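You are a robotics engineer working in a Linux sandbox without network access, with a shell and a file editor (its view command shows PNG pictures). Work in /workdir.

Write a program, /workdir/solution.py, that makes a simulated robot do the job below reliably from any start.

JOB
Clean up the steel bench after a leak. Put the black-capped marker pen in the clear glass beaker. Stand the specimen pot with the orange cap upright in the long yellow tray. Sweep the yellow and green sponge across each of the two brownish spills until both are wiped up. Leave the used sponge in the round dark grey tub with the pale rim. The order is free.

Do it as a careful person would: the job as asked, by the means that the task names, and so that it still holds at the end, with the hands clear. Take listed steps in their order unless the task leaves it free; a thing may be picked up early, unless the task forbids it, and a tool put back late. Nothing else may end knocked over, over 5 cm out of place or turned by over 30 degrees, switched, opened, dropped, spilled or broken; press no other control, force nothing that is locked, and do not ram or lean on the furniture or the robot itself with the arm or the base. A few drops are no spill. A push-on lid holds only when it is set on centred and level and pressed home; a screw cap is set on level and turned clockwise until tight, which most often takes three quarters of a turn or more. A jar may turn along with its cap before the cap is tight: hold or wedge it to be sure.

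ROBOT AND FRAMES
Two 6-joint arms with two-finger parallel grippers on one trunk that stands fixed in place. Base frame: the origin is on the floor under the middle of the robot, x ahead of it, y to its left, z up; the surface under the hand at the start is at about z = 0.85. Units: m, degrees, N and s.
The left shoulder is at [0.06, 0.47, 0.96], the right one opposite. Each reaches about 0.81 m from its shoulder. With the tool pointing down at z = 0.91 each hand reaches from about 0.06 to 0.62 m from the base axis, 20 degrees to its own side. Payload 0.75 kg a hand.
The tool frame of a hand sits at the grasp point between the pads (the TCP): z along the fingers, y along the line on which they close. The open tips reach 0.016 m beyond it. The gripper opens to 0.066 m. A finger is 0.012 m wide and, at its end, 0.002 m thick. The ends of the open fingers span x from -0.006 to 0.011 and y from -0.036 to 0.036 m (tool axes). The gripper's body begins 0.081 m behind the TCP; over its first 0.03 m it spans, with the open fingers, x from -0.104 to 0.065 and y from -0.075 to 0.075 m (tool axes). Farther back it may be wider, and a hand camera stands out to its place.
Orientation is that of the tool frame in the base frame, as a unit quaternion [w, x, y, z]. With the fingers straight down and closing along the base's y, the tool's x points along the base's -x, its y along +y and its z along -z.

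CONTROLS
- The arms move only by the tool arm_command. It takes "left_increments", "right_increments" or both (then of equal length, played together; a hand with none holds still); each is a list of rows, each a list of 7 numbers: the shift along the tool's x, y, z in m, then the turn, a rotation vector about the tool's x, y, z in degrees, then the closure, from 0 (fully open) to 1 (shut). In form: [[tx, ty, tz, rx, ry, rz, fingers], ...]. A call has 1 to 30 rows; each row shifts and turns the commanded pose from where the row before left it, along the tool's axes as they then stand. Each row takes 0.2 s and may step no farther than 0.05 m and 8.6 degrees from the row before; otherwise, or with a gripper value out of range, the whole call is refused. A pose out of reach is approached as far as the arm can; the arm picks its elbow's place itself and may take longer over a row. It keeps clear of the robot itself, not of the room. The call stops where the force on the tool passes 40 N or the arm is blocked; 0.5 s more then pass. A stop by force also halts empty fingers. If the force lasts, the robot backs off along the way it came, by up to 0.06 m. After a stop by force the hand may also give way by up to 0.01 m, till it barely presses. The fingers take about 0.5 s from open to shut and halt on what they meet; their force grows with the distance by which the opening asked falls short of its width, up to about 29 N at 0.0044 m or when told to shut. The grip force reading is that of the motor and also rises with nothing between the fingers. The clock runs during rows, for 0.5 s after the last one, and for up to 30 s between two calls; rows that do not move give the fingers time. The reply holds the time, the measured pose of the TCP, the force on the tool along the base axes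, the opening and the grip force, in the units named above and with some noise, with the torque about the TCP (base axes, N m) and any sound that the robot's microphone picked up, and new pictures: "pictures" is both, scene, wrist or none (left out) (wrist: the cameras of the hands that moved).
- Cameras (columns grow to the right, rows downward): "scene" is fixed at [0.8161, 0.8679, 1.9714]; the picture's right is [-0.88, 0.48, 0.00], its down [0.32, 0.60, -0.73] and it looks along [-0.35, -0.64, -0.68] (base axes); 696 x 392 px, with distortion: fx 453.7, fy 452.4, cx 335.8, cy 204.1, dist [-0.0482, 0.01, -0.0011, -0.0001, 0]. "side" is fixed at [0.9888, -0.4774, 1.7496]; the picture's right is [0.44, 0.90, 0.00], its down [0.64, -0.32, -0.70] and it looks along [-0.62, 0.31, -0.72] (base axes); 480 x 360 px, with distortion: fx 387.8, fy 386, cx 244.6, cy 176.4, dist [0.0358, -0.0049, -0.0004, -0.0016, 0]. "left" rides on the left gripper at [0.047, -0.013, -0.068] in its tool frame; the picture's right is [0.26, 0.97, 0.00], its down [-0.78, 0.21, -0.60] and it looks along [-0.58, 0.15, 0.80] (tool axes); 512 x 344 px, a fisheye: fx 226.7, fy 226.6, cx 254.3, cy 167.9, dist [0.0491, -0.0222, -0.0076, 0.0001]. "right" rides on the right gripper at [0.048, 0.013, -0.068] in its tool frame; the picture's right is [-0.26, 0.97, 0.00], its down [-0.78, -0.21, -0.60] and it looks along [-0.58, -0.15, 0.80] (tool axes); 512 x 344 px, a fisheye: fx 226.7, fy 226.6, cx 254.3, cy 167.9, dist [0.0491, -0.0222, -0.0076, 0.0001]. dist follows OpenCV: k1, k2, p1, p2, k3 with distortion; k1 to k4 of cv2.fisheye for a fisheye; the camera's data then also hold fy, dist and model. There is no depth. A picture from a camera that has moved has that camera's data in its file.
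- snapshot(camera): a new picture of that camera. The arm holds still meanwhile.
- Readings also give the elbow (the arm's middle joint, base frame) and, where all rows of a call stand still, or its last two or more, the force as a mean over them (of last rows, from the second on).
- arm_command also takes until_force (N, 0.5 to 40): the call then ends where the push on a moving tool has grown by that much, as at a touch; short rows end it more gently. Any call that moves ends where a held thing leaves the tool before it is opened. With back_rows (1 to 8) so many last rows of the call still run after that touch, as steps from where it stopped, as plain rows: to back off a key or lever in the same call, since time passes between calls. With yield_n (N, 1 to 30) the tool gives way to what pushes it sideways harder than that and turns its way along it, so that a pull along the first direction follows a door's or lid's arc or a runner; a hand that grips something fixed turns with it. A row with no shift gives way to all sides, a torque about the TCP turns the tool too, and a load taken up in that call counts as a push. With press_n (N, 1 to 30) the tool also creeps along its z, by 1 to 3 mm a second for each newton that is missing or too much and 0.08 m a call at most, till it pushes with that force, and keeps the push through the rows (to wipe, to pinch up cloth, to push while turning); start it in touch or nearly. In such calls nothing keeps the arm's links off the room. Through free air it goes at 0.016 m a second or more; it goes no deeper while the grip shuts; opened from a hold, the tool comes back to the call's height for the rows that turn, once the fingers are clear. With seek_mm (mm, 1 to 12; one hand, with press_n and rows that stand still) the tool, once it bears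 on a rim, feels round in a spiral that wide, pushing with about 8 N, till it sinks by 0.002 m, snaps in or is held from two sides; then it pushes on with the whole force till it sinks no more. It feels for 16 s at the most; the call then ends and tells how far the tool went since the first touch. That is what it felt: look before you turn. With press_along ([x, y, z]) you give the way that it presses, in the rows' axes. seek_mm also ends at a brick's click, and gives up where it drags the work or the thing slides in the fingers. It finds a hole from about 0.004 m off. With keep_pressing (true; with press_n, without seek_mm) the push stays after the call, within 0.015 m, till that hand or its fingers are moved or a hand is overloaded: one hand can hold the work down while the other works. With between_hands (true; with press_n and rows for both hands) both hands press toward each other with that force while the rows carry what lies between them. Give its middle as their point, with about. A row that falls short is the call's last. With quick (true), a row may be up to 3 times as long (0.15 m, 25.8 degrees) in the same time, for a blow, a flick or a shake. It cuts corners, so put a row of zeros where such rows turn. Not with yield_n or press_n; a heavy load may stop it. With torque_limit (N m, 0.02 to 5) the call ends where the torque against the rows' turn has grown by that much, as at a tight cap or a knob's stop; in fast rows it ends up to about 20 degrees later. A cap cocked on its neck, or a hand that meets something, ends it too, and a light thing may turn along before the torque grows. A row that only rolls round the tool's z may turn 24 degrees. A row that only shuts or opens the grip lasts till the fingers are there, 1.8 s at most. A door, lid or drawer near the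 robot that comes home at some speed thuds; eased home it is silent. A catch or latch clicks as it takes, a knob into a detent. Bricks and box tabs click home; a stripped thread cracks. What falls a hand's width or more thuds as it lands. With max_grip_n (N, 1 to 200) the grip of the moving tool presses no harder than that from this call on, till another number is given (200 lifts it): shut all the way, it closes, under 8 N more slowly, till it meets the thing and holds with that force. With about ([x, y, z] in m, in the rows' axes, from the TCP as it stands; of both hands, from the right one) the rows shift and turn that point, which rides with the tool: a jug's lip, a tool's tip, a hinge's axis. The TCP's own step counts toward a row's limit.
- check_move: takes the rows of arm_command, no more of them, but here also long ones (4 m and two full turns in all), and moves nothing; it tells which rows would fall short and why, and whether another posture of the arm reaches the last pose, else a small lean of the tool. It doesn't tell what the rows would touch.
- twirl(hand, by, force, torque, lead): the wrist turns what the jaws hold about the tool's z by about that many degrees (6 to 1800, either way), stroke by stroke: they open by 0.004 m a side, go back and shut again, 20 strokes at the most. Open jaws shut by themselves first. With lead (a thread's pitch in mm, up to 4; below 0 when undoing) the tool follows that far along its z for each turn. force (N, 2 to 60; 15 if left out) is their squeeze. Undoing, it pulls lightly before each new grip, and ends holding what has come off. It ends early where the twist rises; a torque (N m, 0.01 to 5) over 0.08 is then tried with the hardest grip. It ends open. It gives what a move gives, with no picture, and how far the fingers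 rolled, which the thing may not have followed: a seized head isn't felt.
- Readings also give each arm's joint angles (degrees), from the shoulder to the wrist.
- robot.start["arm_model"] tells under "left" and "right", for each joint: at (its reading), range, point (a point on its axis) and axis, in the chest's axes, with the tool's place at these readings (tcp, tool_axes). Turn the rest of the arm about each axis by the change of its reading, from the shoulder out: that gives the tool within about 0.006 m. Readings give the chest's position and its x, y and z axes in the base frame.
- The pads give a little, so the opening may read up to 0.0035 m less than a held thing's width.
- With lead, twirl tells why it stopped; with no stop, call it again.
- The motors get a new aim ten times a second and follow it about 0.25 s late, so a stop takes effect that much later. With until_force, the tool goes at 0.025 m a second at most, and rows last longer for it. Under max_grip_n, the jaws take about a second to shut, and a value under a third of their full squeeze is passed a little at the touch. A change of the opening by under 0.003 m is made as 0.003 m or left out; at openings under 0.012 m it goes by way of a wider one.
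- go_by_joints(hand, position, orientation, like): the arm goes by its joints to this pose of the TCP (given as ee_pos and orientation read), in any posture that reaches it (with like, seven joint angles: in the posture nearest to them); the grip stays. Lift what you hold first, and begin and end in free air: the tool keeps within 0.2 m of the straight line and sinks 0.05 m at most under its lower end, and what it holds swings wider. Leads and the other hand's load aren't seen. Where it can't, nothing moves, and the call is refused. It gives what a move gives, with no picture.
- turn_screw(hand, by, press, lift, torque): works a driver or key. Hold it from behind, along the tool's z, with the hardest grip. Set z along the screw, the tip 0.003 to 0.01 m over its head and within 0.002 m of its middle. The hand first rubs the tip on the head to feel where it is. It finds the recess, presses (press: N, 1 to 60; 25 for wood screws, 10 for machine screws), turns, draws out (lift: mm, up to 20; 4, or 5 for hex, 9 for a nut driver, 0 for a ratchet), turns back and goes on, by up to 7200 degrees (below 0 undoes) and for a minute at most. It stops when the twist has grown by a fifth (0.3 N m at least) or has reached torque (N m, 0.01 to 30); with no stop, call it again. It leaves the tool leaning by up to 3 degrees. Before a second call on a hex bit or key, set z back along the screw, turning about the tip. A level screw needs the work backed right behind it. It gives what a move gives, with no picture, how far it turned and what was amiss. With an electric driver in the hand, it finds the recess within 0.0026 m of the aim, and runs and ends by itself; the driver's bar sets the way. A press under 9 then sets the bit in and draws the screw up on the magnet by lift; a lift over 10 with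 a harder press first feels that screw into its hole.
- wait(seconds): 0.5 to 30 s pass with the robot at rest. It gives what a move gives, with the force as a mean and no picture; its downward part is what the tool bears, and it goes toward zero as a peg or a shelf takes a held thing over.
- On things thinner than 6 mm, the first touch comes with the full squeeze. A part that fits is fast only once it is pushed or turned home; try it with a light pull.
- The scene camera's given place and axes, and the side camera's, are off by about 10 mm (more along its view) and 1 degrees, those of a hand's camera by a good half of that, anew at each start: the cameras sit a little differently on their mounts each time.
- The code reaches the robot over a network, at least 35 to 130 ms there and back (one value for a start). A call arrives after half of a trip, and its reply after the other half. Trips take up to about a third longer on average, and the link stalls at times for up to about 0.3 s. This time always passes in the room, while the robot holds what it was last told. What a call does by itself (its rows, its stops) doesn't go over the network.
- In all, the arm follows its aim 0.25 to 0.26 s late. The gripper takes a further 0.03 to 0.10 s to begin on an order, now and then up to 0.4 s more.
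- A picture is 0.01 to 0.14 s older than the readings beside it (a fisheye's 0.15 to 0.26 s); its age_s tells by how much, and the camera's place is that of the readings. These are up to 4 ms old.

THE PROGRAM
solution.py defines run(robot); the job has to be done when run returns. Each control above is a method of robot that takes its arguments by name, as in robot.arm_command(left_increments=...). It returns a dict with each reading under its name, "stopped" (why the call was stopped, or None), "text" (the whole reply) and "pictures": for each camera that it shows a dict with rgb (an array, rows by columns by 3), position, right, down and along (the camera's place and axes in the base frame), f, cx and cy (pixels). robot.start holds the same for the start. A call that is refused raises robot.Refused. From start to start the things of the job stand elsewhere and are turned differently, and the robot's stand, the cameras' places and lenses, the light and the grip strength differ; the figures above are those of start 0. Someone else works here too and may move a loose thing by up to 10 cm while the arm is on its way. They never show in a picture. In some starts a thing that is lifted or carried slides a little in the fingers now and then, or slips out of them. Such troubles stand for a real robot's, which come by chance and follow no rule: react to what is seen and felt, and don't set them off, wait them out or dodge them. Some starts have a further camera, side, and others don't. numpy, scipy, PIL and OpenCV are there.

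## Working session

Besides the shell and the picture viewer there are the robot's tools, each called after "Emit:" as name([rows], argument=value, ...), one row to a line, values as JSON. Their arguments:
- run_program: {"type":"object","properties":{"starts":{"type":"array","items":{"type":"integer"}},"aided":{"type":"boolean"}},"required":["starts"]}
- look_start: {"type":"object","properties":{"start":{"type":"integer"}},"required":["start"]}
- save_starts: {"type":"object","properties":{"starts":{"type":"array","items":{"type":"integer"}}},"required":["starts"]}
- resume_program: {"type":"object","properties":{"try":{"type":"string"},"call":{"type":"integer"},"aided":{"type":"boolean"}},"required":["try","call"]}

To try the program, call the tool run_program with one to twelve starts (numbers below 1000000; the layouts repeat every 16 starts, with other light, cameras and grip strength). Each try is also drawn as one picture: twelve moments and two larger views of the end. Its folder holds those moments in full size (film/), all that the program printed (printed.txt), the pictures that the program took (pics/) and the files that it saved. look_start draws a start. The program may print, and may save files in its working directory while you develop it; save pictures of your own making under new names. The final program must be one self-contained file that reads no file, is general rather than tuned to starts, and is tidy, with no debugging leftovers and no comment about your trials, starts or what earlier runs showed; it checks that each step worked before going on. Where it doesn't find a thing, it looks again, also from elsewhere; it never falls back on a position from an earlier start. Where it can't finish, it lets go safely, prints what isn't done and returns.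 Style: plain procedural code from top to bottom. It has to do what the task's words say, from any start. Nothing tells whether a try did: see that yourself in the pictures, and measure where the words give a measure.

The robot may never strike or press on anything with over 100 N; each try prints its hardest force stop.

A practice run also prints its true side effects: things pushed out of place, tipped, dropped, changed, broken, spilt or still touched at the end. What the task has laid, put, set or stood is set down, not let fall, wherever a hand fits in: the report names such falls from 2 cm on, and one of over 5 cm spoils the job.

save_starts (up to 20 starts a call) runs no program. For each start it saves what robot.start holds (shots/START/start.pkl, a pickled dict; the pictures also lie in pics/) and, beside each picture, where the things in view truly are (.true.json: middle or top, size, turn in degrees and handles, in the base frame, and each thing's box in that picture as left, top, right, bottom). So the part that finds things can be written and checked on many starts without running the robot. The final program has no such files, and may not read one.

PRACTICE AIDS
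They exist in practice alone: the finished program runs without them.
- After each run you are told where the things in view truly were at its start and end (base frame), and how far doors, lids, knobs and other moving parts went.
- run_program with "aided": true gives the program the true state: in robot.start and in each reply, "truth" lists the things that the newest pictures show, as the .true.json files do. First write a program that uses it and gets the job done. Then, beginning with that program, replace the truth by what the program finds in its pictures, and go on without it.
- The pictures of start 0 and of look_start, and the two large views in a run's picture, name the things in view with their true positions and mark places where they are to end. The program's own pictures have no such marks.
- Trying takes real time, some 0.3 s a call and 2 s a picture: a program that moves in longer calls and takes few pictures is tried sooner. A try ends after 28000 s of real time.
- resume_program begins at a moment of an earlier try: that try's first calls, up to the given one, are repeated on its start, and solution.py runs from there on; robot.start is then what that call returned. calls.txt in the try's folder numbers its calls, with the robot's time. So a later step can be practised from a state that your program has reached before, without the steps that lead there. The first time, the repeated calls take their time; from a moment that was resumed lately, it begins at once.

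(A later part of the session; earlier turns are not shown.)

```bash
cd /workdir && sed -n 1,520p solution.py
```

```text
"""Clean up the bench: pen into the beaker, pot into the tray, wipe the spills, sponge into the tub."""
from itertools import product

import cv2
import numpy as np
from scipy.optimize import least_squares
from scipy.spatial.transform import Rotation

BENCH = 0.85
UP = np.array([0.0, 0.0, 1.0])
HANDS = ('left', 'right')

# The arms. Joints: waist, shoulder, elbow, forearm roll, wrist pitch, wrist roll.
SHOULDER = {'left': np.array([0.06, 0.47, 0.96]), 'right': np.array([0.06, -0.47, 0.96])}
UPPER_ARM, FOREARM, WRIST_TO_TCP, ELBOW_OFFSET = 0.3059, 0.300, 0.1997, 11.31
JOINT_LOW = np.array([-110.0, -70.0, 40.0, -170.0, 14.0, -168.0])
JOINT_HIGH = np.array([110.0, 66.0, 150.0, 170.0, 126.0, 168.0])
OPEN = 0.066
TIP = 0.016
PADS = np.array([0.002, 0.0, 0.009])

rig = {}     # the robot, its last reply and what is known about each arm
world = {}   # the things, as last seen


class Trouble(Exception):
    """A step didn't go as it should."""


# ---------------------------------------------------------------- geometry

def turn(axis, degrees):
    """Rotation matrix about the x, y or z axis (0, 1 or 2)."""
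    c, s = np.cos(np.radians(degrees)), np.sin(np.radians(degrees))
    i, j = (axis + 1) % 3, (axis + 2) % 3
    m = np.eye(3)
    m[i, i], m[i, j], m[j, i], m[j, j] = c, -s, s, c
    return m


def wrap(degrees, period=360):
    return (degrees + period / 2) % period - period / 2


def bearing(vector):
    return np.degrees(np.arctan2(vector[1], vector[0]))


def along(degrees):
    """Level unit vector with this bearing."""
    return turn(2, degrees)[:, 0]


def tool_axes(heading, lean):
    """Fingers closing level, across the heading, and leaning that way from straight down."""
    return turn(2, heading) @ turn(1, 180 - lean)


def heading_and_lean(axes):
    heading = bearing(axes[:, 1]) - 90
    return wrap(heading), np.degrees(np.arctan2(axes[:, 2] @ along(heading), -axes[2, 2]))


def arm_pose(hand, q):
    """Place and axes of the TCP at these joint angles, then the elbow's and the wrist's places."""
    axes = turn(2, q[0]) @ turn(1, q[1])
    elbow = SHOULDER[hand] + UPPER_ARM * (axes @ turn(1, ELBOW_OFFSET))[:, 2]
    axes = axes @ turn(1, q[2])
    wrist = elbow + FOREARM * axes[:, 2]
    axes = axes @ turn(2, q[3]) @ turn(1, q[4]) @ turn(2, q[5])
    return wrist + WRIST_TO_TCP * axes[:, 2], axes, elbow, wrist


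def arm_joints(hand, place, axes):
    """Joint angles for a pose of the TCP; a straight arm where it is too far."""
    d = place - WRIST_TO_TCP * axes[:, 2] - SHOULDER[hand]
    cosine = np.clip((d @ d - UPPER_ARM ** 2 - FOREARM ** 2) / (2 * UPPER_ARM * FOREARM), -1, 1)
    bend = np.arccos(cosine)
    rise = np.arctan2(np.hypot(d[0], d[1]), d[2]) - np.arctan2(FOREARM * np.sin(bend), UPPER_ARM + FOREARM * cosine)
    q = [bearing(d), np.degrees(rise) - ELBOW_OFFSET, np.degrees(bend) + ELBOW_OFFSET]
    w = (turn(2, q[0]) @ turn(1, q[1] + q[2])).T @ axes
    pitch = np.degrees(np.arccos(np.clip(w[2, 2], -1, 1)))
    return np.array(q + [bearing(w[:, 2]), pitch, bearing([-w[2, 0], w[2, 1]])])


def joint_room(q):
    """Degrees left to the nearest end of the range that is used."""
    return min((q - JOINT_LOW).min(), (JOINT_HIGH - q).min())


def straight(start, end):
    """Poses on the straight way from one pose to another, without the first."""
    twist = Rotation.from_matrix(start[1].T @ end[1]).as_rotvec()
    count = int(max(np.linalg.norm(end[0] - start[0]) / 0.02, np.degrees(np.linalg.norm(twist)) / 5)) + 1
    return [(start[0] + t * (end[0] - start[0]), start[1] @ Rotation.from_rotvec(t * twist).as_matrix())
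            for t in np.linspace(0, 1, count + 1)[1:]]


def to_polar(hand, pose):
    """A pose as reach, bearing, height, heading from that bearing, and lean."""
    d = pose[0] - SHOULDER[hand]
    heading, lean = heading_and_lean(pose[1])
    return np.array([np.hypot(d[0], d[1]), bearing(d), pose[0][2], wrap(heading - bearing(d)), lean])


def from_polar(hand, polar):
    place = SHOULDER[hand] + polar[0] * along(polar[1])
    place[2] = polar[2]
    return place, tool_axes(polar[1] + polar[3], polar[4])


def swing(hand, corners):
    """Poses on the way round the shoulder through these polar corners, without the first."""
    poses = []
    for a, b in zip(corners, corners[1:]):
        d = b - a
        count = int(max(np.hypot(d[0], d[2]) / 0.025, abs(d[1]) * max(a[0], b[0]) / 1.5,
                        np.hypot(d[1] + d[3], d[4]) / 6)) + 1
        poses += [from_polar(hand, a + t * d) for t in np.linspace(0, 1, count + 1)[1:]]
    return poses


# ---------------------------------------------------------------- moving the arms

def tcp(hand):
    w, x, y, z = rig['reply'][hand + '_orientation']
    return np.array(rig['reply'][hand + '_ee_pos']), Rotation.from_quat([x, y, z, w]).as_matrix()


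def opening(hand):
    return rig['reply'][hand + '_gripper_width']


def lag_range(hand, q):
    """How far each joint's command leads it (degrees) when it turns backward and forward against its friction."""
    place, _, _, wrist = arm_pose(hand, q)
    reach = np.linalg.norm(((place + wrist) / 2 - SHOULDER[hand])[:2])
    return np.array([-0.15, -4.5 * reach, -0.8, -0.2, -0.7, -0.1]), np.array([0.15, 0.3, 0.1, 0.2, -0.3, 0.1])


def follow(hand, poses, pressing=False):
    """Run through the poses with the joints' friction allowed for. Returns why the arm stopped early, or None.

    What the arm falls short by is made up in the next move, unless it is pressing on something.
    """
    arm = rig[hand]
    while poses:
        q, lag, rows = arm_joints(hand, *tcp(hand)), arm['lag'], []
        sent = arm_pose(hand, q + lag)[:2]
        while poses and len(rows) <= 22:
            goal, poses = arm_joints(hand, *poses[0]), poses[1:]
            q, lag = goal, np.clip(lag + 10 * (goal - q), *lag_range(hand, goal))
            place, axes = arm_pose(hand, q + lag)[:2]
            shift = place - sent[0]
            twist = Rotation.from_matrix(sent[1].T @ axes).as_rotvec()
            parts = int(max(np.linalg.norm(shift) / 0.045, np.degrees(np.linalg.norm(twist)) / 8)) + 1
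            for k in range(parts):
                now = sent[1] @ Rotation.from_rotvec(twist * k / parts).as_matrix()
                rows.append([*(now.T @ shift / parts).tolist(), *np.degrees(twist / parts).tolist(), arm['closure']])
            sent = place, axes
        stopped = command(hand, rows)
        if stopped:
            return stopped
        reached = arm_joints(hand, *tcp(hand))
        arm['lag'] = q + lag - reached if pressing else np.clip(q + lag - reached, *lag_range(hand, reached))
    return None


def command(hand, rows, **options):
    try:
        rig['reply'] = rig['robot'].arm_command(**{hand + '_increments': rows}, pictures='none', **options)
    except rig['robot'].Refused as refusal:
        return 'refused: %s' % refusal
    if rig['reply']['stopped']:
        rig[hand]['lag'] = np.clip(0.0, *lag_range(hand, arm_joints(hand, *tcp(hand))))
    return rig['reply']['stopped']


def grips(hand):
    """Whether the fingers still feel what the hand took."""
    low, high = GRIP[rig[hand]['held']['form']]['reads']
    return low < opening(hand) < high and rig['reply'][hand + '_grasp_force'] > 2.5


def move(hand, poses, pressing=False):
    """Follow the poses to their end. A stop for a load that turns out to be still in the fingers is passed over."""
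    held = rig[hand]['held']
    for count in range(9):
        stopped = follow(hand, poses, pressing)
        if held and not grips(hand):
            raise Trouble('the %s slipped out of the fingers' % held['name'])
        if not stopped:
            return
        if 'left the tool' not in stopped:
            break
        if count % 3 == 1 and held and held['form'] == 'sponge':     # seat the fingers anew in the foam
            set_fingers(hand, GRIP['sponge']['shut'] - 0.0035)
            set_fingers(hand, GRIP['sponge']['shut'])
        place, axes = tcp(hand)
        poses = poses[np.argmin([np.linalg.norm(p - place) + 0.1 * np.linalg.norm(a - axes) for p, a in poses]):]
    raise Trouble(stopped)


def move_through(hand, corners):
    poses = [tcp(hand)]
    for corner in corners:
        poses += straight(poses[-1], corner)
    move(hand, poses[1:])


def reach(hand, pose, within=0.002):
    """Go straight to a pose and correct until the reading is that near to it."""
    for _ in range(4):
        move_through(hand, [pose])
        if np.linalg.norm(tcp(hand)[0] - pose[0]) < within:
            return


def shifted(pose, up=0.0, back=0.0):
    return pose[0] + up * UP - back * pose[1][:, 2], pose[1]


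def lower(hand, pose, slack=0.0):
    """Sink toward a pose in short steps. Tells whether something bore the hand: it then trails or is pushed up."""
    start, held = tcp(hand)[0], rig[hand]['held']
    trail = slack + (0.0048 if held and held['name'] != 'sponge' else 0.0035)
    for goal in np.linspace(start, pose[0], int(np.linalg.norm(pose[0] - start) / 0.003) + 2)[1:]:
        move(hand, [(goal, pose[1])], pressing=True)
        if tcp(hand)[0][2] - goal[2] > trail or rig['reply'][hand + '_contact_force'][2] > 15:
            return True
    return False


def set_fingers(hand, width, force=200):
    """Open or shut the fingers to a width, pressing no harder than the force."""
    closure = rig[hand]['closure'] = float(1 - width / OPEN)
    for _ in range(3):
        if not command(hand, [[0.0] * 6 + [closure]] * 3, max_grip_n=force):
            return


# ---------------------------------------------------------------- planning round the things on the bench

def grid(xs, ys, zs):
    return np.array([[x, y, z] for x in xs for y in ys for z in zs], float)


def finger_points(width, side):
    """Corners of one finger in tool axes: a wedge that thickens and widens toward the hand."""
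    sections = ((TIP, -0.0023, 0.0075, 0.001, 0.003), (-0.004, -0.0093, 0.0117, 0.003, 0.011),
                (-0.026, -0.017, 0.0165, 0.005, 0.02), (-0.04, -0.022, 0.024, 0.006, 0.026),
                (-0.065, -0.031, 0.024, 0.008, 0.034))
    points = np.vstack([grid([x0, x1], [inner, outer], [z]) for z, x0, x1, inner, outer in sections])
    points[:, 1] = side * (points[:, 1] + width / 2)
    return points


BODY_POINTS = np.vstack([
    grid([-0.028, 0.0, 0.028], np.linspace(-0.075, 0.075, 7), [-0.081, -0.111]),    # rail
    grid([-0.104, -0.08, -0.055], [-0.023, 0.0, 0.023], [-0.081, -0.125]),          # bracket
    grid([0.035, 0.063], [-0.026, 0.0, 0.026], [-0.064, -0.1]),                     # camera
    grid([-0.035, 0.035], [-0.035, 0.0, 0.035], [-0.14, -0.17, -0.2, -0.23])])      # wrist


def block(centre, top, radius=0.0, half=(0.0, 0.0), yaw=0.0):
    """An upright obstacle whose footprint is a rectangle grown by a radius."""
    return {'centre': np.array(centre[:2], float), 'top': top, 'radius': radius, 'half': np.array(half), 'yaw': yaw}


def footprint_gap(points, obstacle):
    d = np.abs((points[..., :2] - obstacle['centre']) @ turn(2, obstacle['yaw'])[:2, :2]) - obstacle['half']
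    return np.linalg.norm(np.maximum(d, 0), axis=-1) + np.minimum(d.max(-1), 0) - obstacle['radius']


def clearance(hand, poses, obstacles, width=OPEN, load=None):
    """Least distance of the hand, its forearm and its load from the obstacles; negative if a pose is out of reach."""
    carried = [] if load is None else [load]
    shape = np.vstack([finger_points(width, -1), finger_points(width, 1), BODY_POINTS, *carried])
    points, low, before = [], [], None
    for place, axes in poses:
        q = arm_joints(hand, place, axes)
        if joint_room(q) < 0 or (before is not None and np.abs(q - before).max() > 40):
            return -1.0
        before = q
        _, _, elbow, wrist = arm_pose(hand, q)
        forearm = wrist + np.linspace(0, 1, 8)[:, None] * (elbow - wrist) - 0.045 * UP
        points += [place + shape @ axes.T, forearm]
        low += [place + BODY_POINTS @ axes.T, forearm]
    points = np.vstack(points)
    least = np.vstack(low)[:, 2].min() - BENCH
    for obstacle in obstacles + [block(SHOULDER[h], 1.0, 0.075) for h in HANDS]:
        side, above = footprint_gap(points, obstacle), points[:, 2] - obstacle['top']
        least = min(least, (np.hypot(np.maximum(side, 0), np.maximum(above, 0))
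                            + np.minimum(np.maximum(side, above), 0)).min())
    return least


def within_reach(hand, polar):
    """The polar pose, drawn in or pushed out until the arm holds it with ease."""
    for change in sorted(np.arange(-0.3, 0.2, 0.02), key=abs):
        moved = polar + [change, 0, 0, 0, 0]
        if moved[0] > 0.15 and joint_room(arm_joints(hand, *from_polar(hand, moved))) > 5:
            return moved
    return polar


def route(hand, start, goal, blocks, width=OPEN, load=None):
    """The lowest way between two poses that keeps well clear, else the clearest one, and its clearance."""
    a, b = to_polar(hand, start), to_polar(hand, goal)
    blocks = blocks + [block([0, 0], BENCH - 0.01, 2.0)]
    wanted = max(min([0.035] + [clearance(hand, [p], blocks, width, load) - 0.002 for p in (start, goal)]), 0.01)
    options = [[a, b]]
    for height in (0.94, 0.98, 1.02, 1.06, 1.1, 1.14):
        over = [within_reach(hand, np.array([p[0], p[1], max(p[2], height), p[3], p[4]])) for p in (a, b)]
        options.append([a, *over, b])
        for distance in (0.42, 0.32):
            inner = [within_reach(hand, np.array([distance, *p[1:]])) for p in over]
            upright = [within_reach(hand, np.array([distance, *p[1:4], 0.0])) for p in over]
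            options += [[a, over[0], *inner, over[1], b], [a, over[0], *upright, over[1], b]]
    best = [], -1.0
    for corners in options:
        poses = swing(hand, corners)
        room = clearance(hand, poses[1:] or poses, blocks, width, load)
        if room >= wanted:
            return poses, room
        if room > best[1]:
            best = poses, room
    return best


def strain(hand, poses, blocks, width=OPEN, load=None):
    """What it costs to work at these poses: for little room, a joint near its end and a nearly straight arm."""
    joints = np.array([arm_joints(hand, *pose) for pose in poses])
    spare = joint_room(joints)
    room = clearance(hand, poses, blocks, width, load) if spare > 2 else -1.0
    if room < 0.004:
        return np.inf
    lacks = (0.036 - room) / 0.01, (14 - spare) / 7, (62 - joints[:, 2].min()) / 10
    return sum(max(lack, 0) ** 2 for lack in lacks)


# ---------------------------------------------------------------- cameras

def unit(v):
    return v / np.linalg.norm(v, axis=-1, keepdims=True)


def project(pic, points):
    c = (points - pic['at']) @ pic['axes']
    off = np.hypot(c[..., 0], c[..., 1]) + 1e-9
    radius = np.interp(np.arctan2(off, c[..., 2]), pic['angles'], pic['radii'], right=9.0)
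    return c[..., :2] * (radius / off)[..., None] * pic['focal'] + pic['middle']


def sample(image, pixels, outside=0):
    pixels = pixels.astype(np.float32)
    return cv2.remap(image, pixels[..., 0], pixels[..., 1], cv2.INTER_LINEAR, borderValue=outside)


def silhouette(points, eye):
    """The corners of a convex body's outline, in order, as seen from the eye."""
    d = unit(points - eye)
    z = unit(d.mean(0))
    x = unit(np.cross(z, [0.31, 0.83, 0.46]))
    flat = np.column_stack([d @ x, d @ np.cross(z, x)]) / np.maximum(d @ z, 0.02)[:, None]
    return points[cv2.convexHull(flat.astype(np.float32), returnPoints=False).ravel()]


def meet(body, eye, rays):
    """Which of the rays from the eye meet a convex body."""
    corners = silhouette(body, eye) - eye
    return (rays @ np.cross(corners, np.roll(corners, -1, 0)).astype(np.float32).T > 0).all(-1)


def covered(pic, points, margin=2):
    """The pixels that a convex body covers."""
    inside = meet((points - pic['at']) @ pic['axes'], np.zeros(3), pic['rays'])
    return cv2.dilate(np.uint8(inside), np.ones((2 * margin + 1,) * 2, np.uint8)) > 0


def read_picture(raw):
    """A camera's geometry, with its picture white-balanced."""
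    u, _, v = np.linalg.svd(np.column_stack([raw['right'], raw['down'], raw['along']]))
    k = raw.get('dist', np.zeros(5))
    fisheye = raw.get('model') == 'fisheye'
    angles = np.linspace(0, 1.3 if fisheye else 1.05, 500)
    t = angles if fisheye else np.tan(angles)
    radii = t * np.polyval([k[3], k[2], k[1], k[0], 1] if fisheye else [k[4], k[1], k[0], 1], t * t)
    focal, middle = np.array([raw['f'], raw.get('fy', raw['f'])]), np.array([raw['cx'], raw['cy']])
    rgb = np.asarray(raw['rgb'], np.float32)
    flat = (np.stack(np.meshgrid(np.arange(rgb.shape[1]), np.arange(rgb.shape[0])), -1) - middle) / focal
    off = np.linalg.norm(flat, axis=-1) + 1e-9
    angle = np.interp(off, radii, angles)
    rays = np.dstack([flat * (np.sin(angle) / off)[..., None], np.cos(angle)]).astype(np.float32)
    high, low = rgb.max(-1), rgb.min(-1)
    grey = (high > 90) & (high < 240) & (low > 0.8 * high)
    if grey.sum() > 500:
        cast = np.median(rgb[grey] / rgb[grey].mean(-1, keepdims=True), 0)
        rgb = np.minimum(rgb / cast, 255 / cast.max())
    return {'at': np.array(raw['position'], float), 'axes': u @ v, 'angles': angles, 'radii': radii, 'focal': focal,
            'middle': middle, 'rays': rays, 'rgb': cv2.GaussianBlur(rgb, (0, 0), 0.7),
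            'hidden': (off > 1.11) & fisheye, 'hand': None}


def foam_mask(pic, expected):
    """A squeezed sponge has no fixed shape: its pixels are the patch of its colours that fills most of its place."""
    foam = (colour_score(pic, 'foam') > 0.55) | (expected & (colour_score(pic, 'green') > 0.1))
    labels = cv2.connectedComponents(cv2.morphologyEx(np.uint8(foam), cv2.MORPH_CLOSE, np.ones((13, 13), np.uint8)))[1]
    counts = np.bincount(labels[expected], minlength=2)[1:]
    if counts.max() < 0.2 * expected.sum():
        return expected
    mask = np.zeros(labels.shape, np.uint8)
    cv2.fillConvexPoly(mask, cv2.convexHull(cv2.findNonZero(np.uint8(labels == counts.argmax() + 1))), 1)
    return cv2.dilate(mask, np.ones((11, 11), np.uint8)) > 0


def attach_to_hand(pic, hand):
    """Correct a hand camera's place by its measured mount, and mask the fingers and what they hold."""
    place, axes = tcp(hand)
    shift, twist = rig[hand]['mount']
    pic.update(hand=hand, at=pic['at'] + axes @ shift, axes=axes @ twist @ axes.T @ pic['axes'])
    for side in (-1, 1):
        points = place + finger_points(opening(hand), side) @ axes.T
        pic['hidden'] = pic['hidden'] | covered(pic, points[:12]) | covered(pic, points[8:], 4)
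    pic['fingers'] = pic['hidden']
    held = rig[hand]['held']
    if held:
        load = covered(pic, place + load_points(held) @ axes.T, 3)
        pic['hidden'] = pic['hidden'] | (foam_mask(pic, load) if held['name'] == 'sponge' else load)
    rig[hand]['view'] = dict(pic, at=(pic['at'] - place) @ axes, axes=axes.T @ pic['axes'])
    return pic


def share_in_view(hand, pose, points):
    """The share of the points that the hand's camera would see from a pose, past its fingers and its load."""
    view = rig[hand]['view']
    return (sample(np.float32(view['hidden']), project(view, (points - pose[0]) @ pose[1])[None], 1) == 0).mean()


def snapshot(camera):
    rig['reply'] = rig['robot'].wait(seconds=0.5)
    return read_picture(rig['robot'].snapshot(camera=camera)['pictures'][camera])


def look(camera):
    pic = snapshot(camera)
    return attach_to_hand(pic, camera) if camera in HANDS else pic


# ---------------------------------------------------------------- fitting outlines

def outline_of(body, beside=None):
    """A function that gives points and tangents along a convex body's outline from an eye, where no other overlaps."""
    def outline(eye):
        corners = silhouette(body, eye)
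        sides = np.roll(corners, -1, 0) - corners
        rays = unit(corners - eye)
        ends = np.r_[0, np.cumsum(np.linalg.norm(np.roll(rays, -1, 0) - rays, axis=1) + 1e-9)]
        at = np.interp((np.arange(80) + 0.5) / 80 * ends[-1], ends, np.arange(len(ends)))
        i = at.astype(int)
        points = corners[i] + (at - i)[:, None] * sides[i]
        bare = slice(None) if beside is None else ~meet(beside, eye, points - eye)
        return points[bare], unit(sides[i])[bare]
    return outline


def fit_outline(pic, score, outline, centre, axes, spread, reaches=(12, 7, 4, 2), contrast=0.25, line=False):
    """Move a body until its outline lies where the score drops (or, with line, peaks).

    The spread tells how far it is expected to shift (m) and to turn (degrees) about each base axis. Returns its
    pose, the share of the outline that is in view, and the share of that which the picture bears out.
    """
    hidden = pic['hidden'].astype(np.float32)
    spread = np.r_[spread[:3], np.radians(spread[3:])]
    change = np.zeros(6)

    def placed(x, points):
        return centre + x[:3] + points @ (Rotation.from_rotvec(x[3:]).as_matrix() @ axes).T

    for span in reaches:
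        now = Rotation.from_rotvec(change[3:]).as_matrix() @ axes
        points, tangents = outline((pic['at'] - centre - change[:3]) @ now)
        pixels = project(pic, placed(change, points))
        ahead = project(pic, placed(change, points + 1e-4 * tangents)) - pixels
        normals = unit(ahead[:, ::-1] * [1, -1] + 1e-12)
        steps = np.arange(-span - 2, span + 2.1, 0.5)
        track = pixels[:, None] + steps[:, None] * normals[:, None]
        profile, blocked = sample(score, track), sample(hidden, track, 1) > 0
        if line:
            edge = profile[:, 4:-4]
        else:
            edge = (profile[:, :-8] + profile[:, 2:-6] - profile[:, 6:-2] - profile[:, 8:]) / 2
        blocked = blocked[:, :-8] | blocked[:, 4:-4] | blocked[:, 8:]
        edge = np.where(blocked, 0, edge)
        best = (edge * (1 - 0.3 * (steps[4:-4] / span) ** 2)).argmax(1)
        in_view = ~blocked[:, 2 * span]
        found = edge[np.arange(len(best)), best] > contrast
        if not line:
            colours = sample(pic['rgb'], track)
            slope = np.linalg.norm(colours[:, 2:-6] - colours[:, 6:-2], axis=-1)
            best = (slope * (np.abs(np.arange(slope.shape[1]) - best[:, None]) <= 2)).argmax(1)
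        edges = pixels + steps[4:-4][best, None] * normals
        if found.sum() < 6:
            return {'centre': centre, 'axes': axes, 'in_view': in_view.mean(), 'support': 0.0}

        def misses(x):
            return ((project(pic, placed(x, points)) - edges) * normals).sum(1)

        def residuals(x):
            miss = misses(x)[found]
            soft = max(0.7, span / 3)
            return np.r_[np.sign(miss) * np.sqrt(np.log1p((miss / soft) ** 2)), x / spread]

        change = least_squares(residuals, change, x_scale=spread, method='lm', max_nfev=70).x
    good = found & in_view & (np.abs(misses(change)) < 1.5)
    return {'centre': centre + change[:3], 'axes': Rotation.from_rotvec(change[3:]).as_matrix() @ axes,
            'in_view': in_view.mean(), 'support': good.sum() / max(in_view.sum(), 1)}


def fingertip_outline(width):
```

Emit:
run_program(starts=[111,112,113,114,115,116])

```text
start 111: the program ran to its end; ended at 531 s after 434 calls; force stops 0; side effects: none; picture: runs/050_start111/film.png
truly, at the start (base frame, m): marker pen middle [0.425, 0.1, 0.859], turned -91.0 degrees; lab beaker middle [0.385, 0.254, 0.897], turned 36.0 degrees; specimen pot middle [0.255, -0.08, 0.884], turned 90.0 degrees; drip tray top [0.328, 0.411, 0.854], turned 18.0 degrees; sponge middle [0.325, 0.156, 0.866]; waste tub middle [0.333, -0.477, 0.92], turned -27.0 degrees; wire loop middle [0.531, -0.422, 0.96], turned 90.0 degrees; wire loop middle [0.531, -0.378, 0.96], turned 90.0 degrees; pot cap middle [0.255, -0.08, 0.915], turned 90.0 degrees; incubator switch middle [0.6, -0.65, 1.111], turned to 0.0 degrees (shut 0.0, open 90.0); tube cap middle [0.517, 0.202, 0.948], turned -99.0 degrees; tube cap middle [0.517,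 0.238, 0.948], turned -110.0 degrees; loop stand middle [0.525, -0.4, 0.872], turned -90.0 degrees; tube cap middle [0.553, 0.166, 0.948], turned -66.0 degrees; sample tube middle [0.517, 0.202, 0.903], turned -99.0 degrees; tube cap middle [0.553, 0.238, 0.948], turned -77.0 degrees
truly, at the end (base frame, m): marker pen middle [0.372, 0.244, 0.921], turned 42.0 degrees; lab beaker middle [0.385, 0.253, 0.897], turned 36.0 degrees; specimen pot middle [0.328, 0.411, 0.888], turned -105.0 degrees; drip tray top [0.328, 0.411, 0.854], turned 18.0 degrees; sponge middle [0.324, -0.468, 0.87]; waste tub middle [0.334, -0.475, 0.92], turned -26.0 degrees; pot cap middle [0.328, 0.411, 0.919], turned -105.0 degrees; yellow drip tray middle [0.327, 0.411, 0.871], turned 18.0 degrees; wire loop middle [0.531, -0.422, 0.96], turned 90.0 degrees; wire loop middle [0.531, -0.378, 0.96], turned 90.0 degrees; incubator switch middle [0.6, -0.65, 1.111], turned to 0.0 degrees (shut 0.0, open 90.0); loop stand middle [0.525, -0.4, 0.872], turned -90.0 degrees; white tube rack middle [0.535, 0.41, 0.875], turned -90.0 degrees; tube cap middle [0.553, 0.274, 0.948], turned -88.0 degrees; tube cap middle [0.517, 0.238, 0.948], turned -110.0 degrees; pot cap middle [0.52, 0.68, 0.915], turned -85.0 degrees
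truly, parts that move: incubator switch turns from 0 (shut) to 90 (open) degrees: 0 at the start, 0 to 0 on the way, 0 at the end; turntable disc turns from 0 (shut) to 360 (open) degrees: 0 at the start, 0 to 0 on the way, 0 at the end; incubator door turns from 0 (shut) to 110 (open) degrees: 0 at the start, 0 to 0 on the way, 0 at the end; steriliser switch turns from 0 (shut) to 90 (open) degrees: 0 at the start, 0 to 0 on the way, 0 at the end; block heater switch turns from 0 (shut) to 90 (open) degrees: 0 at the start, 0 to 0 on the way, 0 at the end

start 112: the program ran to its end; ended at 438 s after 357 calls; force stops 0; side effects: none; picture: runs/050_start112/film.png
truly, at the start (base frame, m): marker pen middle [0.412, 0.147, 0.859], turned 177.0 degrees; lab beaker middle [0.447, 0.298, 0.897], turned 23.0 degrees; specimen pot middle [0.305, -0.13, 0.884], turned 90.0 degrees; drip tray top [0.296, 0.364, 0.854], turned -81.0 degrees; sponge middle [0.322, 0.069, 0.866]; waste tub middle [0.393, -0.514, 0.92], turned -9.0 degrees; pot cap middle [0.305, -0.13, 0.915], turned 90.0 degrees; yellow drip tray middle [0.296, 0.366, 0.871], turned -81.0 degrees; pot cap middle [0.57, 0.63, 0.915], turned -85.0 degrees; specimen pot middle [0.57, 0.63, 0.884], turned -85.0 degrees; white tube rack middle [0.585, 0.36, 0.875], turned -90.0 degrees; tube cap middle [0.567, 0.188, 0.948], turned -110.0 degrees; tube cap middle [0.603, 0.224, 0.948], turned -88.0 degrees
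truly, at the end (base frame, m): marker pen middle [0.455, 0.285, 0.92], turned 97.0 degrees; lab beaker middle [0.448, 0.297, 0.897], turned 23.0 degrees; specimen pot middle [0.299, 0.352, 0.888], turned 43.0 degrees; drip tray top [0.296, 0.364, 0.854], turned -81.0 degrees; sponge middle [0.385, -0.512, 0.87]; waste tub middle [0.393, -0.514, 0.92], turned -9.0 degrees; pot cap middle [0.299, 0.352, 0.919], turned 43.0 degrees; yellow drip tray middle [0.296, 0.366, 0.871], turned -81.0 degrees; wire loop middle [0.582, -0.472, 0.96], turned 90.0 degrees; wire loop middle [0.582, -0.428, 0.96], turned 90.0 degrees; pot cap middle [0.57, 0.63, 0.915], turned -85.0 degrees; loop stand middle [0.575, -0.45, 0.872], turned -90.0 degrees; white tube rack middle [0.585, 0.36, 0.875], turned -90.0 degrees; specimen pot middle [0.57, 0.63, 0.884], turned -85.0 degrees; incubator switch middle [0.65, -0.7, 1.111], turned to 0.0 degrees (shut 0.0, open 90.0); tube cap middle [0.567, 0.188, 0.948], turned -110.0 degrees
truly, parts that move: turntable disc turns from 0 (shut) to 360 (open) degrees: 0 at the start, 0 to 0 on the way, 0 at the end; incubator switch turns from 0 (shut) to 90 (open) degrees: 0 at the start, 0 to 0 on the way, 0 at the end; block heater switch turns from 0 (shut) to 90 (open) degrees: 0 at the start, 0 to 0 on the way, 0 at the end; steriliser switch turns from 0 (shut) to 90 (open) degrees: 0 at the start, 0 to 0 on the way, 0 at the end; incubator door turns from 0 (shut) to 110 (open) degrees: 0 at the start, 0 to 0 on the way, 0 at the end; top bench unit drawer slides from 0 (shut) to 475 (open) mm: 0 at the start, 0 to 0 on the way, 0 at the end

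start 113: the program ran to its end; ended at 526 s after 441 calls; force stops 0; side effects: none; picture: runs/050_start113/film.png
truly, at the start (base frame, m): marker pen middle [0.489, 0.152, 0.859], turned -51.0 degrees; lab beaker middle [0.542, 0.328, 0.897], turned 5.0 degrees; specimen pot middle [0.355, -0.08, 0.884], turned 90.0 degrees; drip tray top [0.424, 0.465, 0.854], turned 25.0 degrees; sponge middle [0.38, 0.169, 0.866]; waste tub middle [0.44, -0.464, 0.92], turned 62.0 degrees; pot cap middle [0.355, -0.08, 0.915], turned 90.0 degrees; tube cap middle [0.617, 0.202, 0.948], turned -99.0 degrees; tube cap middle [0.617, 0.238, 0.948], turned -110.0 degrees; wire loop middle [0.631, -0.422, 0.96], turned 90.0 degrees; wire loop middle [0.631, -0.378, 0.96], turned 90.0 degrees; tube cap middle [0.653, 0.166, 0.948], turned -66.0 degrees; sample tube middle [0.617, 0.202, 0.903], turned -99.0 degrees; tube cap middle [0.653, 0.238, 0.948], turned -77.0 degrees; sample tube middle [0.617, 0.238, 0.903], turned -110.0 degrees; tube cap middle [0.653, 0.274, 0.948], turned -88.0 degrees
truly, at the end (base frame, m): marker pen middle [0.532, 0.4, 0.92], turned -152.0 degrees; lab beaker middle [0.518, 0.389, 0.897], turned 3.0 degrees; specimen pot middle [0.432, 0.476, 0.888], turned -150.0 degrees; drip tray top [0.424, 0.465, 0.854], turned 25.0 degrees; sponge middle [0.435, -0.463, 0.87]; waste tub middle [0.44, -0.464, 0.92], turned 62.0 degrees; pot cap middle [0.432, 0.476, 0.919], turned -150.0 degrees; yellow drip tray middle [0.423, 0.464, 0.871], turned 25.0 degrees; wire loop middle [0.631, -0.422, 0.96], turned 90.0 degrees; wire loop middle [0.631, -0.378, 0.96], turned 90.0 degrees; loop stand middle [0.625, -0.4, 0.872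], turned -90.0 degrees; white tube rack middle [0.635, 0.41, 0.875], turned -90.0 degrees; tube cap middle [0.617, 0.238, 0.948], turned -110.0 degrees; incubator switch middle [0.7, -0.65, 1.111], turned to 0.0 degrees (shut 0.0, open 90.0); pot cap middle [0.62, 0.68, 0.915], turned -85.0 degrees; tube cap middle [0.653, 0.274, 0.948], turned -88.0 degrees
truly, parts that move: incubator switch turns from 0 (shut) to 90 (open) degrees: 0 at the start, 0 to 0 on the way, 0 at the end; turntable disc turns from 0 (shut) to 360 (open) degrees: 0 at the start, 0 to 0 on the way, 0 at the end; top bench unit drawer slides from 0 (shut) to 475 (open) mm: 0 at the start, 0 to 0 on the way, 0 at the end; steriliser switch turns from 0 (shut) to 90 (open) degrees: 0 at the start, 0 to 0 on the way, 0 at the end; incubator door turns from 0 (shut) to 110 (open) degrees: 0 at the start, 0 to 0 on the way, 0 at the end
Trouble: the beaker is not where it was

start 114: the program ran to its end; ended at 517 s after 423 calls; force stops 0; side effects: none; picture: runs/050_start114/film.png
truly, at the start (base frame, m): marker pen middle [0.488, 0.088, 0.859], turned -178.0 degrees; lab beaker middle [0.523, 0.225, 0.897], turned -7.0 degrees; specimen pot middle [0.355, -0.08, 0.884], turned 90.0 degrees; drip tray top [0.395, 0.427, 0.854], turned -107.0 degrees; sponge middle [0.386, 0.209, 0.866]; waste tub middle [0.418, -0.486, 0.92], turned -41.0 degrees; pot cap middle [0.355, -0.08, 0.915], turned 90.0 degrees; tube cap middle [0.617, 0.202, 0.948], turned -99.0 degrees; tube cap middle [0.617, 0.238, 0.948], turned -110.0 degrees; wire loop middle [0.631, -0.422, 0.96], turned 90.0 degrees; wire loop middle [0.631, -0.378, 0.96], turned 90.0 degrees; yellow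 drip tray middle [0.395, 0.428, 0.871], turned -107.0 degrees; tube cap middle [0.653, 0.166, 0.948], turned -66.0 degrees; sample tube middle [0.617, 0.202, 0.903], turned -99.0 degrees; tube cap middle [0.653, 0.238, 0.948], turned -77.0 degrees; sample tube middle [0.617, 0.238, 0.903], turned -110.0 degrees
truly, at the end (base frame, m): marker pen middle [0.531, 0.21, 0.92], turned -72.0 degrees; lab beaker middle [0.524, 0.223, 0.897], turned -7.0 degrees; specimen pot middle [0.397, 0.437, 0.888], turned -98.0 degrees; drip tray top [0.395, 0.427, 0.854], turned -107.0 degrees; sponge middle [0.414, -0.487, 0.87]; waste tub middle [0.418, -0.486, 0.92], turned -41.0 degrees; pot cap middle [0.397, 0.437, 0.919], turned -98.0 degrees; yellow drip tray middle [0.396, 0.429, 0.871], turned -107.0 degrees; wire loop middle [0.631, -0.422, 0.96], turned 90.0 degrees; wire loop middle [0.631, -0.378, 0.96], turned 90.0 degrees; loop stand middle [0.625, -0.4, 0.872], turned -90.0 degrees; white tube rack middle [0.635, 0.41, 0.875], turned -90.0 degrees; tube cap middle [0.617, 0.238, 0.948], turned -110.0 degrees; incubator switch middle [0.7, -0.65, 1.111], turned to 0.0 degrees (shut 0.0, open 90.0); pot cap middle [0.62, 0.68, 0.915], turned -85.0 degrees; tube cap middle [0.653, 0.274, 0.948], turned -88.0 degrees
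truly, parts that move: incubator switch turns from 0 (shut) to 90 (open) degrees: 0 at the start, 0 to 0 on the way, 0 at the end; turntable disc turns from 0 (shut) to 360 (open) degrees: 0 at the start, 0 to 0 on the way, 0 at the end; top bench unit drawer slides from 0 (shut) to 475 (open) mm: 0 at the start, 0 to 0 on the way, 0 at the end; steriliser switch turns from 0 (shut) to 90 (open) degrees: 0 at the start, 0 to 0 on the way, 0 at the end; incubator door turns from 0 (shut) to 110 (open) degrees: 0 at the start, 0 to 0 on the way, 0 at the end

start 115: the program ran to its end; ended at 506 s after 417 calls; force stops 0; side effects: none; picture: runs/050_start115/film.png
truly, at the start (base frame, m): marker pen middle [0.431, 0.082, 0.859], turned 92.0 degrees; lab beaker middle [0.374, 0.286, 0.897], turned -47.0 degrees; specimen pot middle [0.255, -0.08, 0.884], turned 90.0 degrees; drip tray top [0.329, 0.488, 0.854], turned 95.0 degrees; sponge middle [0.327, 0.156, 0.866]; waste tub middle [0.325, -0.476, 0.92], turned 172.0 degrees; wire loop middle [0.531, -0.422, 0.96], turned 90.0 degrees; wire loop middle [0.531, -0.378, 0.96], turned 90.0 degrees; pot cap middle [0.255, -0.08, 0.915], turned 90.0 degrees; tube cap middle [0.517, 0.202, 0.948], turned -99.0 degrees; incubator switch middle [0.6, -0.65, 1.111], turned to 0.0 degrees (shut 0.0, open 90.0); tube cap middle [0.517, 0.238, 0.948], turned -110.0 degrees; loop stand middle [0.525, -0.4, 0.872], turned -90.0 degrees; tube cap middle [0.553, 0.166, 0.948], turned -66.0 degrees; sample tube middle [0.517, 0.202, 0.903], turned -99.0 degrees; tube cap middle [0.553, 0.238, 0.948], turned -77.0 degrees
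truly, at the end (base frame, m): marker pen middle [0.368, 0.273, 0.92], turned 56.0 degrees; lab beaker middle [0.374, 0.286, 0.897], turned -47.0 degrees; specimen pot middle [0.325, 0.499, 0.888], turned -62.0 degrees; drip tray top [0.329, 0.488, 0.854], turned 95.0 degrees; sponge middle [0.323, -0.478, 0.87]; waste tub middle [0.325, -0.476, 0.92], turned 172.0 degrees; pot cap middle [0.325, 0.499, 0.919], turned -62.0 degrees; yellow drip tray middle [0.329, 0.487, 0.871], turned 95.0 degrees; wire loop middle [0.531, -0.422, 0.96], turned 90.0 degrees; wire loop middle [0.531, -0.378, 0.96], turned 90.0 degrees; incubator switch middle [0.6, -0.65, 1.111], turned to 0.0 degrees (shut 0.0, open 90.0); loop stand middle [0.525, -0.4, 0.872], turned -90.0 degrees; white tube rack middle [0.535, 0.41, 0.875], turned -90.0 degrees; tube cap middle [0.517, 0.238, 0.948], turned -110.0 degrees; tube cap middle [0.553, 0.274, 0.948], turned -88.0 degrees; pot cap middle [0.52, 0.68, 0.915], turned -85.0 degrees
truly, parts that move: incubator switch turns from 0 (shut) to 90 (open) degrees: 0 at the start, 0 to 0 on the way, 0 at the end; turntable disc turns from 0 (shut) to 360 (open) degrees: 0 at the start, 0 to 0 on the way, 0 at the end; steriliser switch turns from 0 (shut) to 90 (open) degrees: 0 at the start, 0 to 0 on the way, 0 at the end; incubator door turns from 0 (shut) to 110 (open) degrees: 0 at the start, 0 to 0 on the way, 0 at the end

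start 116: the program ran to its end; ended at 617 s after 535 calls; force stops 0; side effects: none; picture: runs/050_start116/film.png
truly, at the start (base frame, m): marker pen middle [0.574, 0.113, 0.859], turned -39.0 degrees; lab beaker middle [0.555, 0.263, 0.897], turned 62.0 degrees; specimen pot middle [0.405, -0.13, 0.884], turned 90.0 degrees; drip tray top [0.455, 0.293, 0.854], turned 87.0 degrees; sponge middle [0.425, 0.084, 0.866]; waste tub middle [0.488, -0.411, 0.92], turned 79.0 degrees; pot cap middle [0.405, -0.13, 0.915], turned 90.0 degrees; yellow drip tray middle [0.455, 0.292, 0.871], turned 87.0 degrees
truly, at the end (base frame, m): marker pen middle [0.558, 0.248, 0.92], turned 90.0 degrees; lab beaker middle [0.556, 0.262, 0.897], turned 62.0 degrees; specimen pot middle [0.455, 0.285, 0.888], turned 98.0 degrees; drip tray top [0.455, 0.293, 0.854], turned 87.0 degrees; sponge middle [0.487, -0.403, 0.87]; waste tub middle [0.489, -0.409, 0.92], turned 79.0 degrees; pot cap middle [0.455, 0.285, 0.919], turned 98.0 degrees; yellow drip tray middle [0.455, 0.292, 0.871], turned 87.0 degrees; wire loop middle [0.682, -0.472, 0.96], turned 90.0 degrees; wire loop middle [0.682, -0.428, 0.96], turned 90.0 degrees; pot cap middle [0.67, 0.63, 0.915], turned -85.0 degrees
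truly, parts that move: turntable disc turns from 0 (shut) to 360 (open) degrees: 0 at the start, 0 to 0 on the way, 0 at the end; top bench unit drawer slides from 0 (shut) to 475 (open) mm: 0 at the start, 0 to 0 on the way, 0 at the end; outfeed button slides from 0 (shut) to 3 (open) mm: -0 at the start, -0 to -0 on the way, -0 at the end; second bench unit drawer slides from 0 (shut) to 475 (open) mm: 0 at the start, 0 to 0 on the way, 0 at the end; sample track button slides from 0 (shut) to 3 (open) mm: -0 at the start, -0 to -0 on the way, -0 at the end; steriliser switch turns from 0 (shut) to 90 (open) degrees: 0 at the start, 0 to 0 on the way, 0 at the end; block heater switch turns from 0 (shut) to 90 (open) degrees: 0 at the start, 0 to 0 on the way, 0 at the end; incubator switch turns from 0 (shut) to 90 (open) degrees: 0 at the start, 0 to 0 on the way, 0 at the end
Trouble: the pen slipped out of the fingers
Trouble: the tub is not where it was
```

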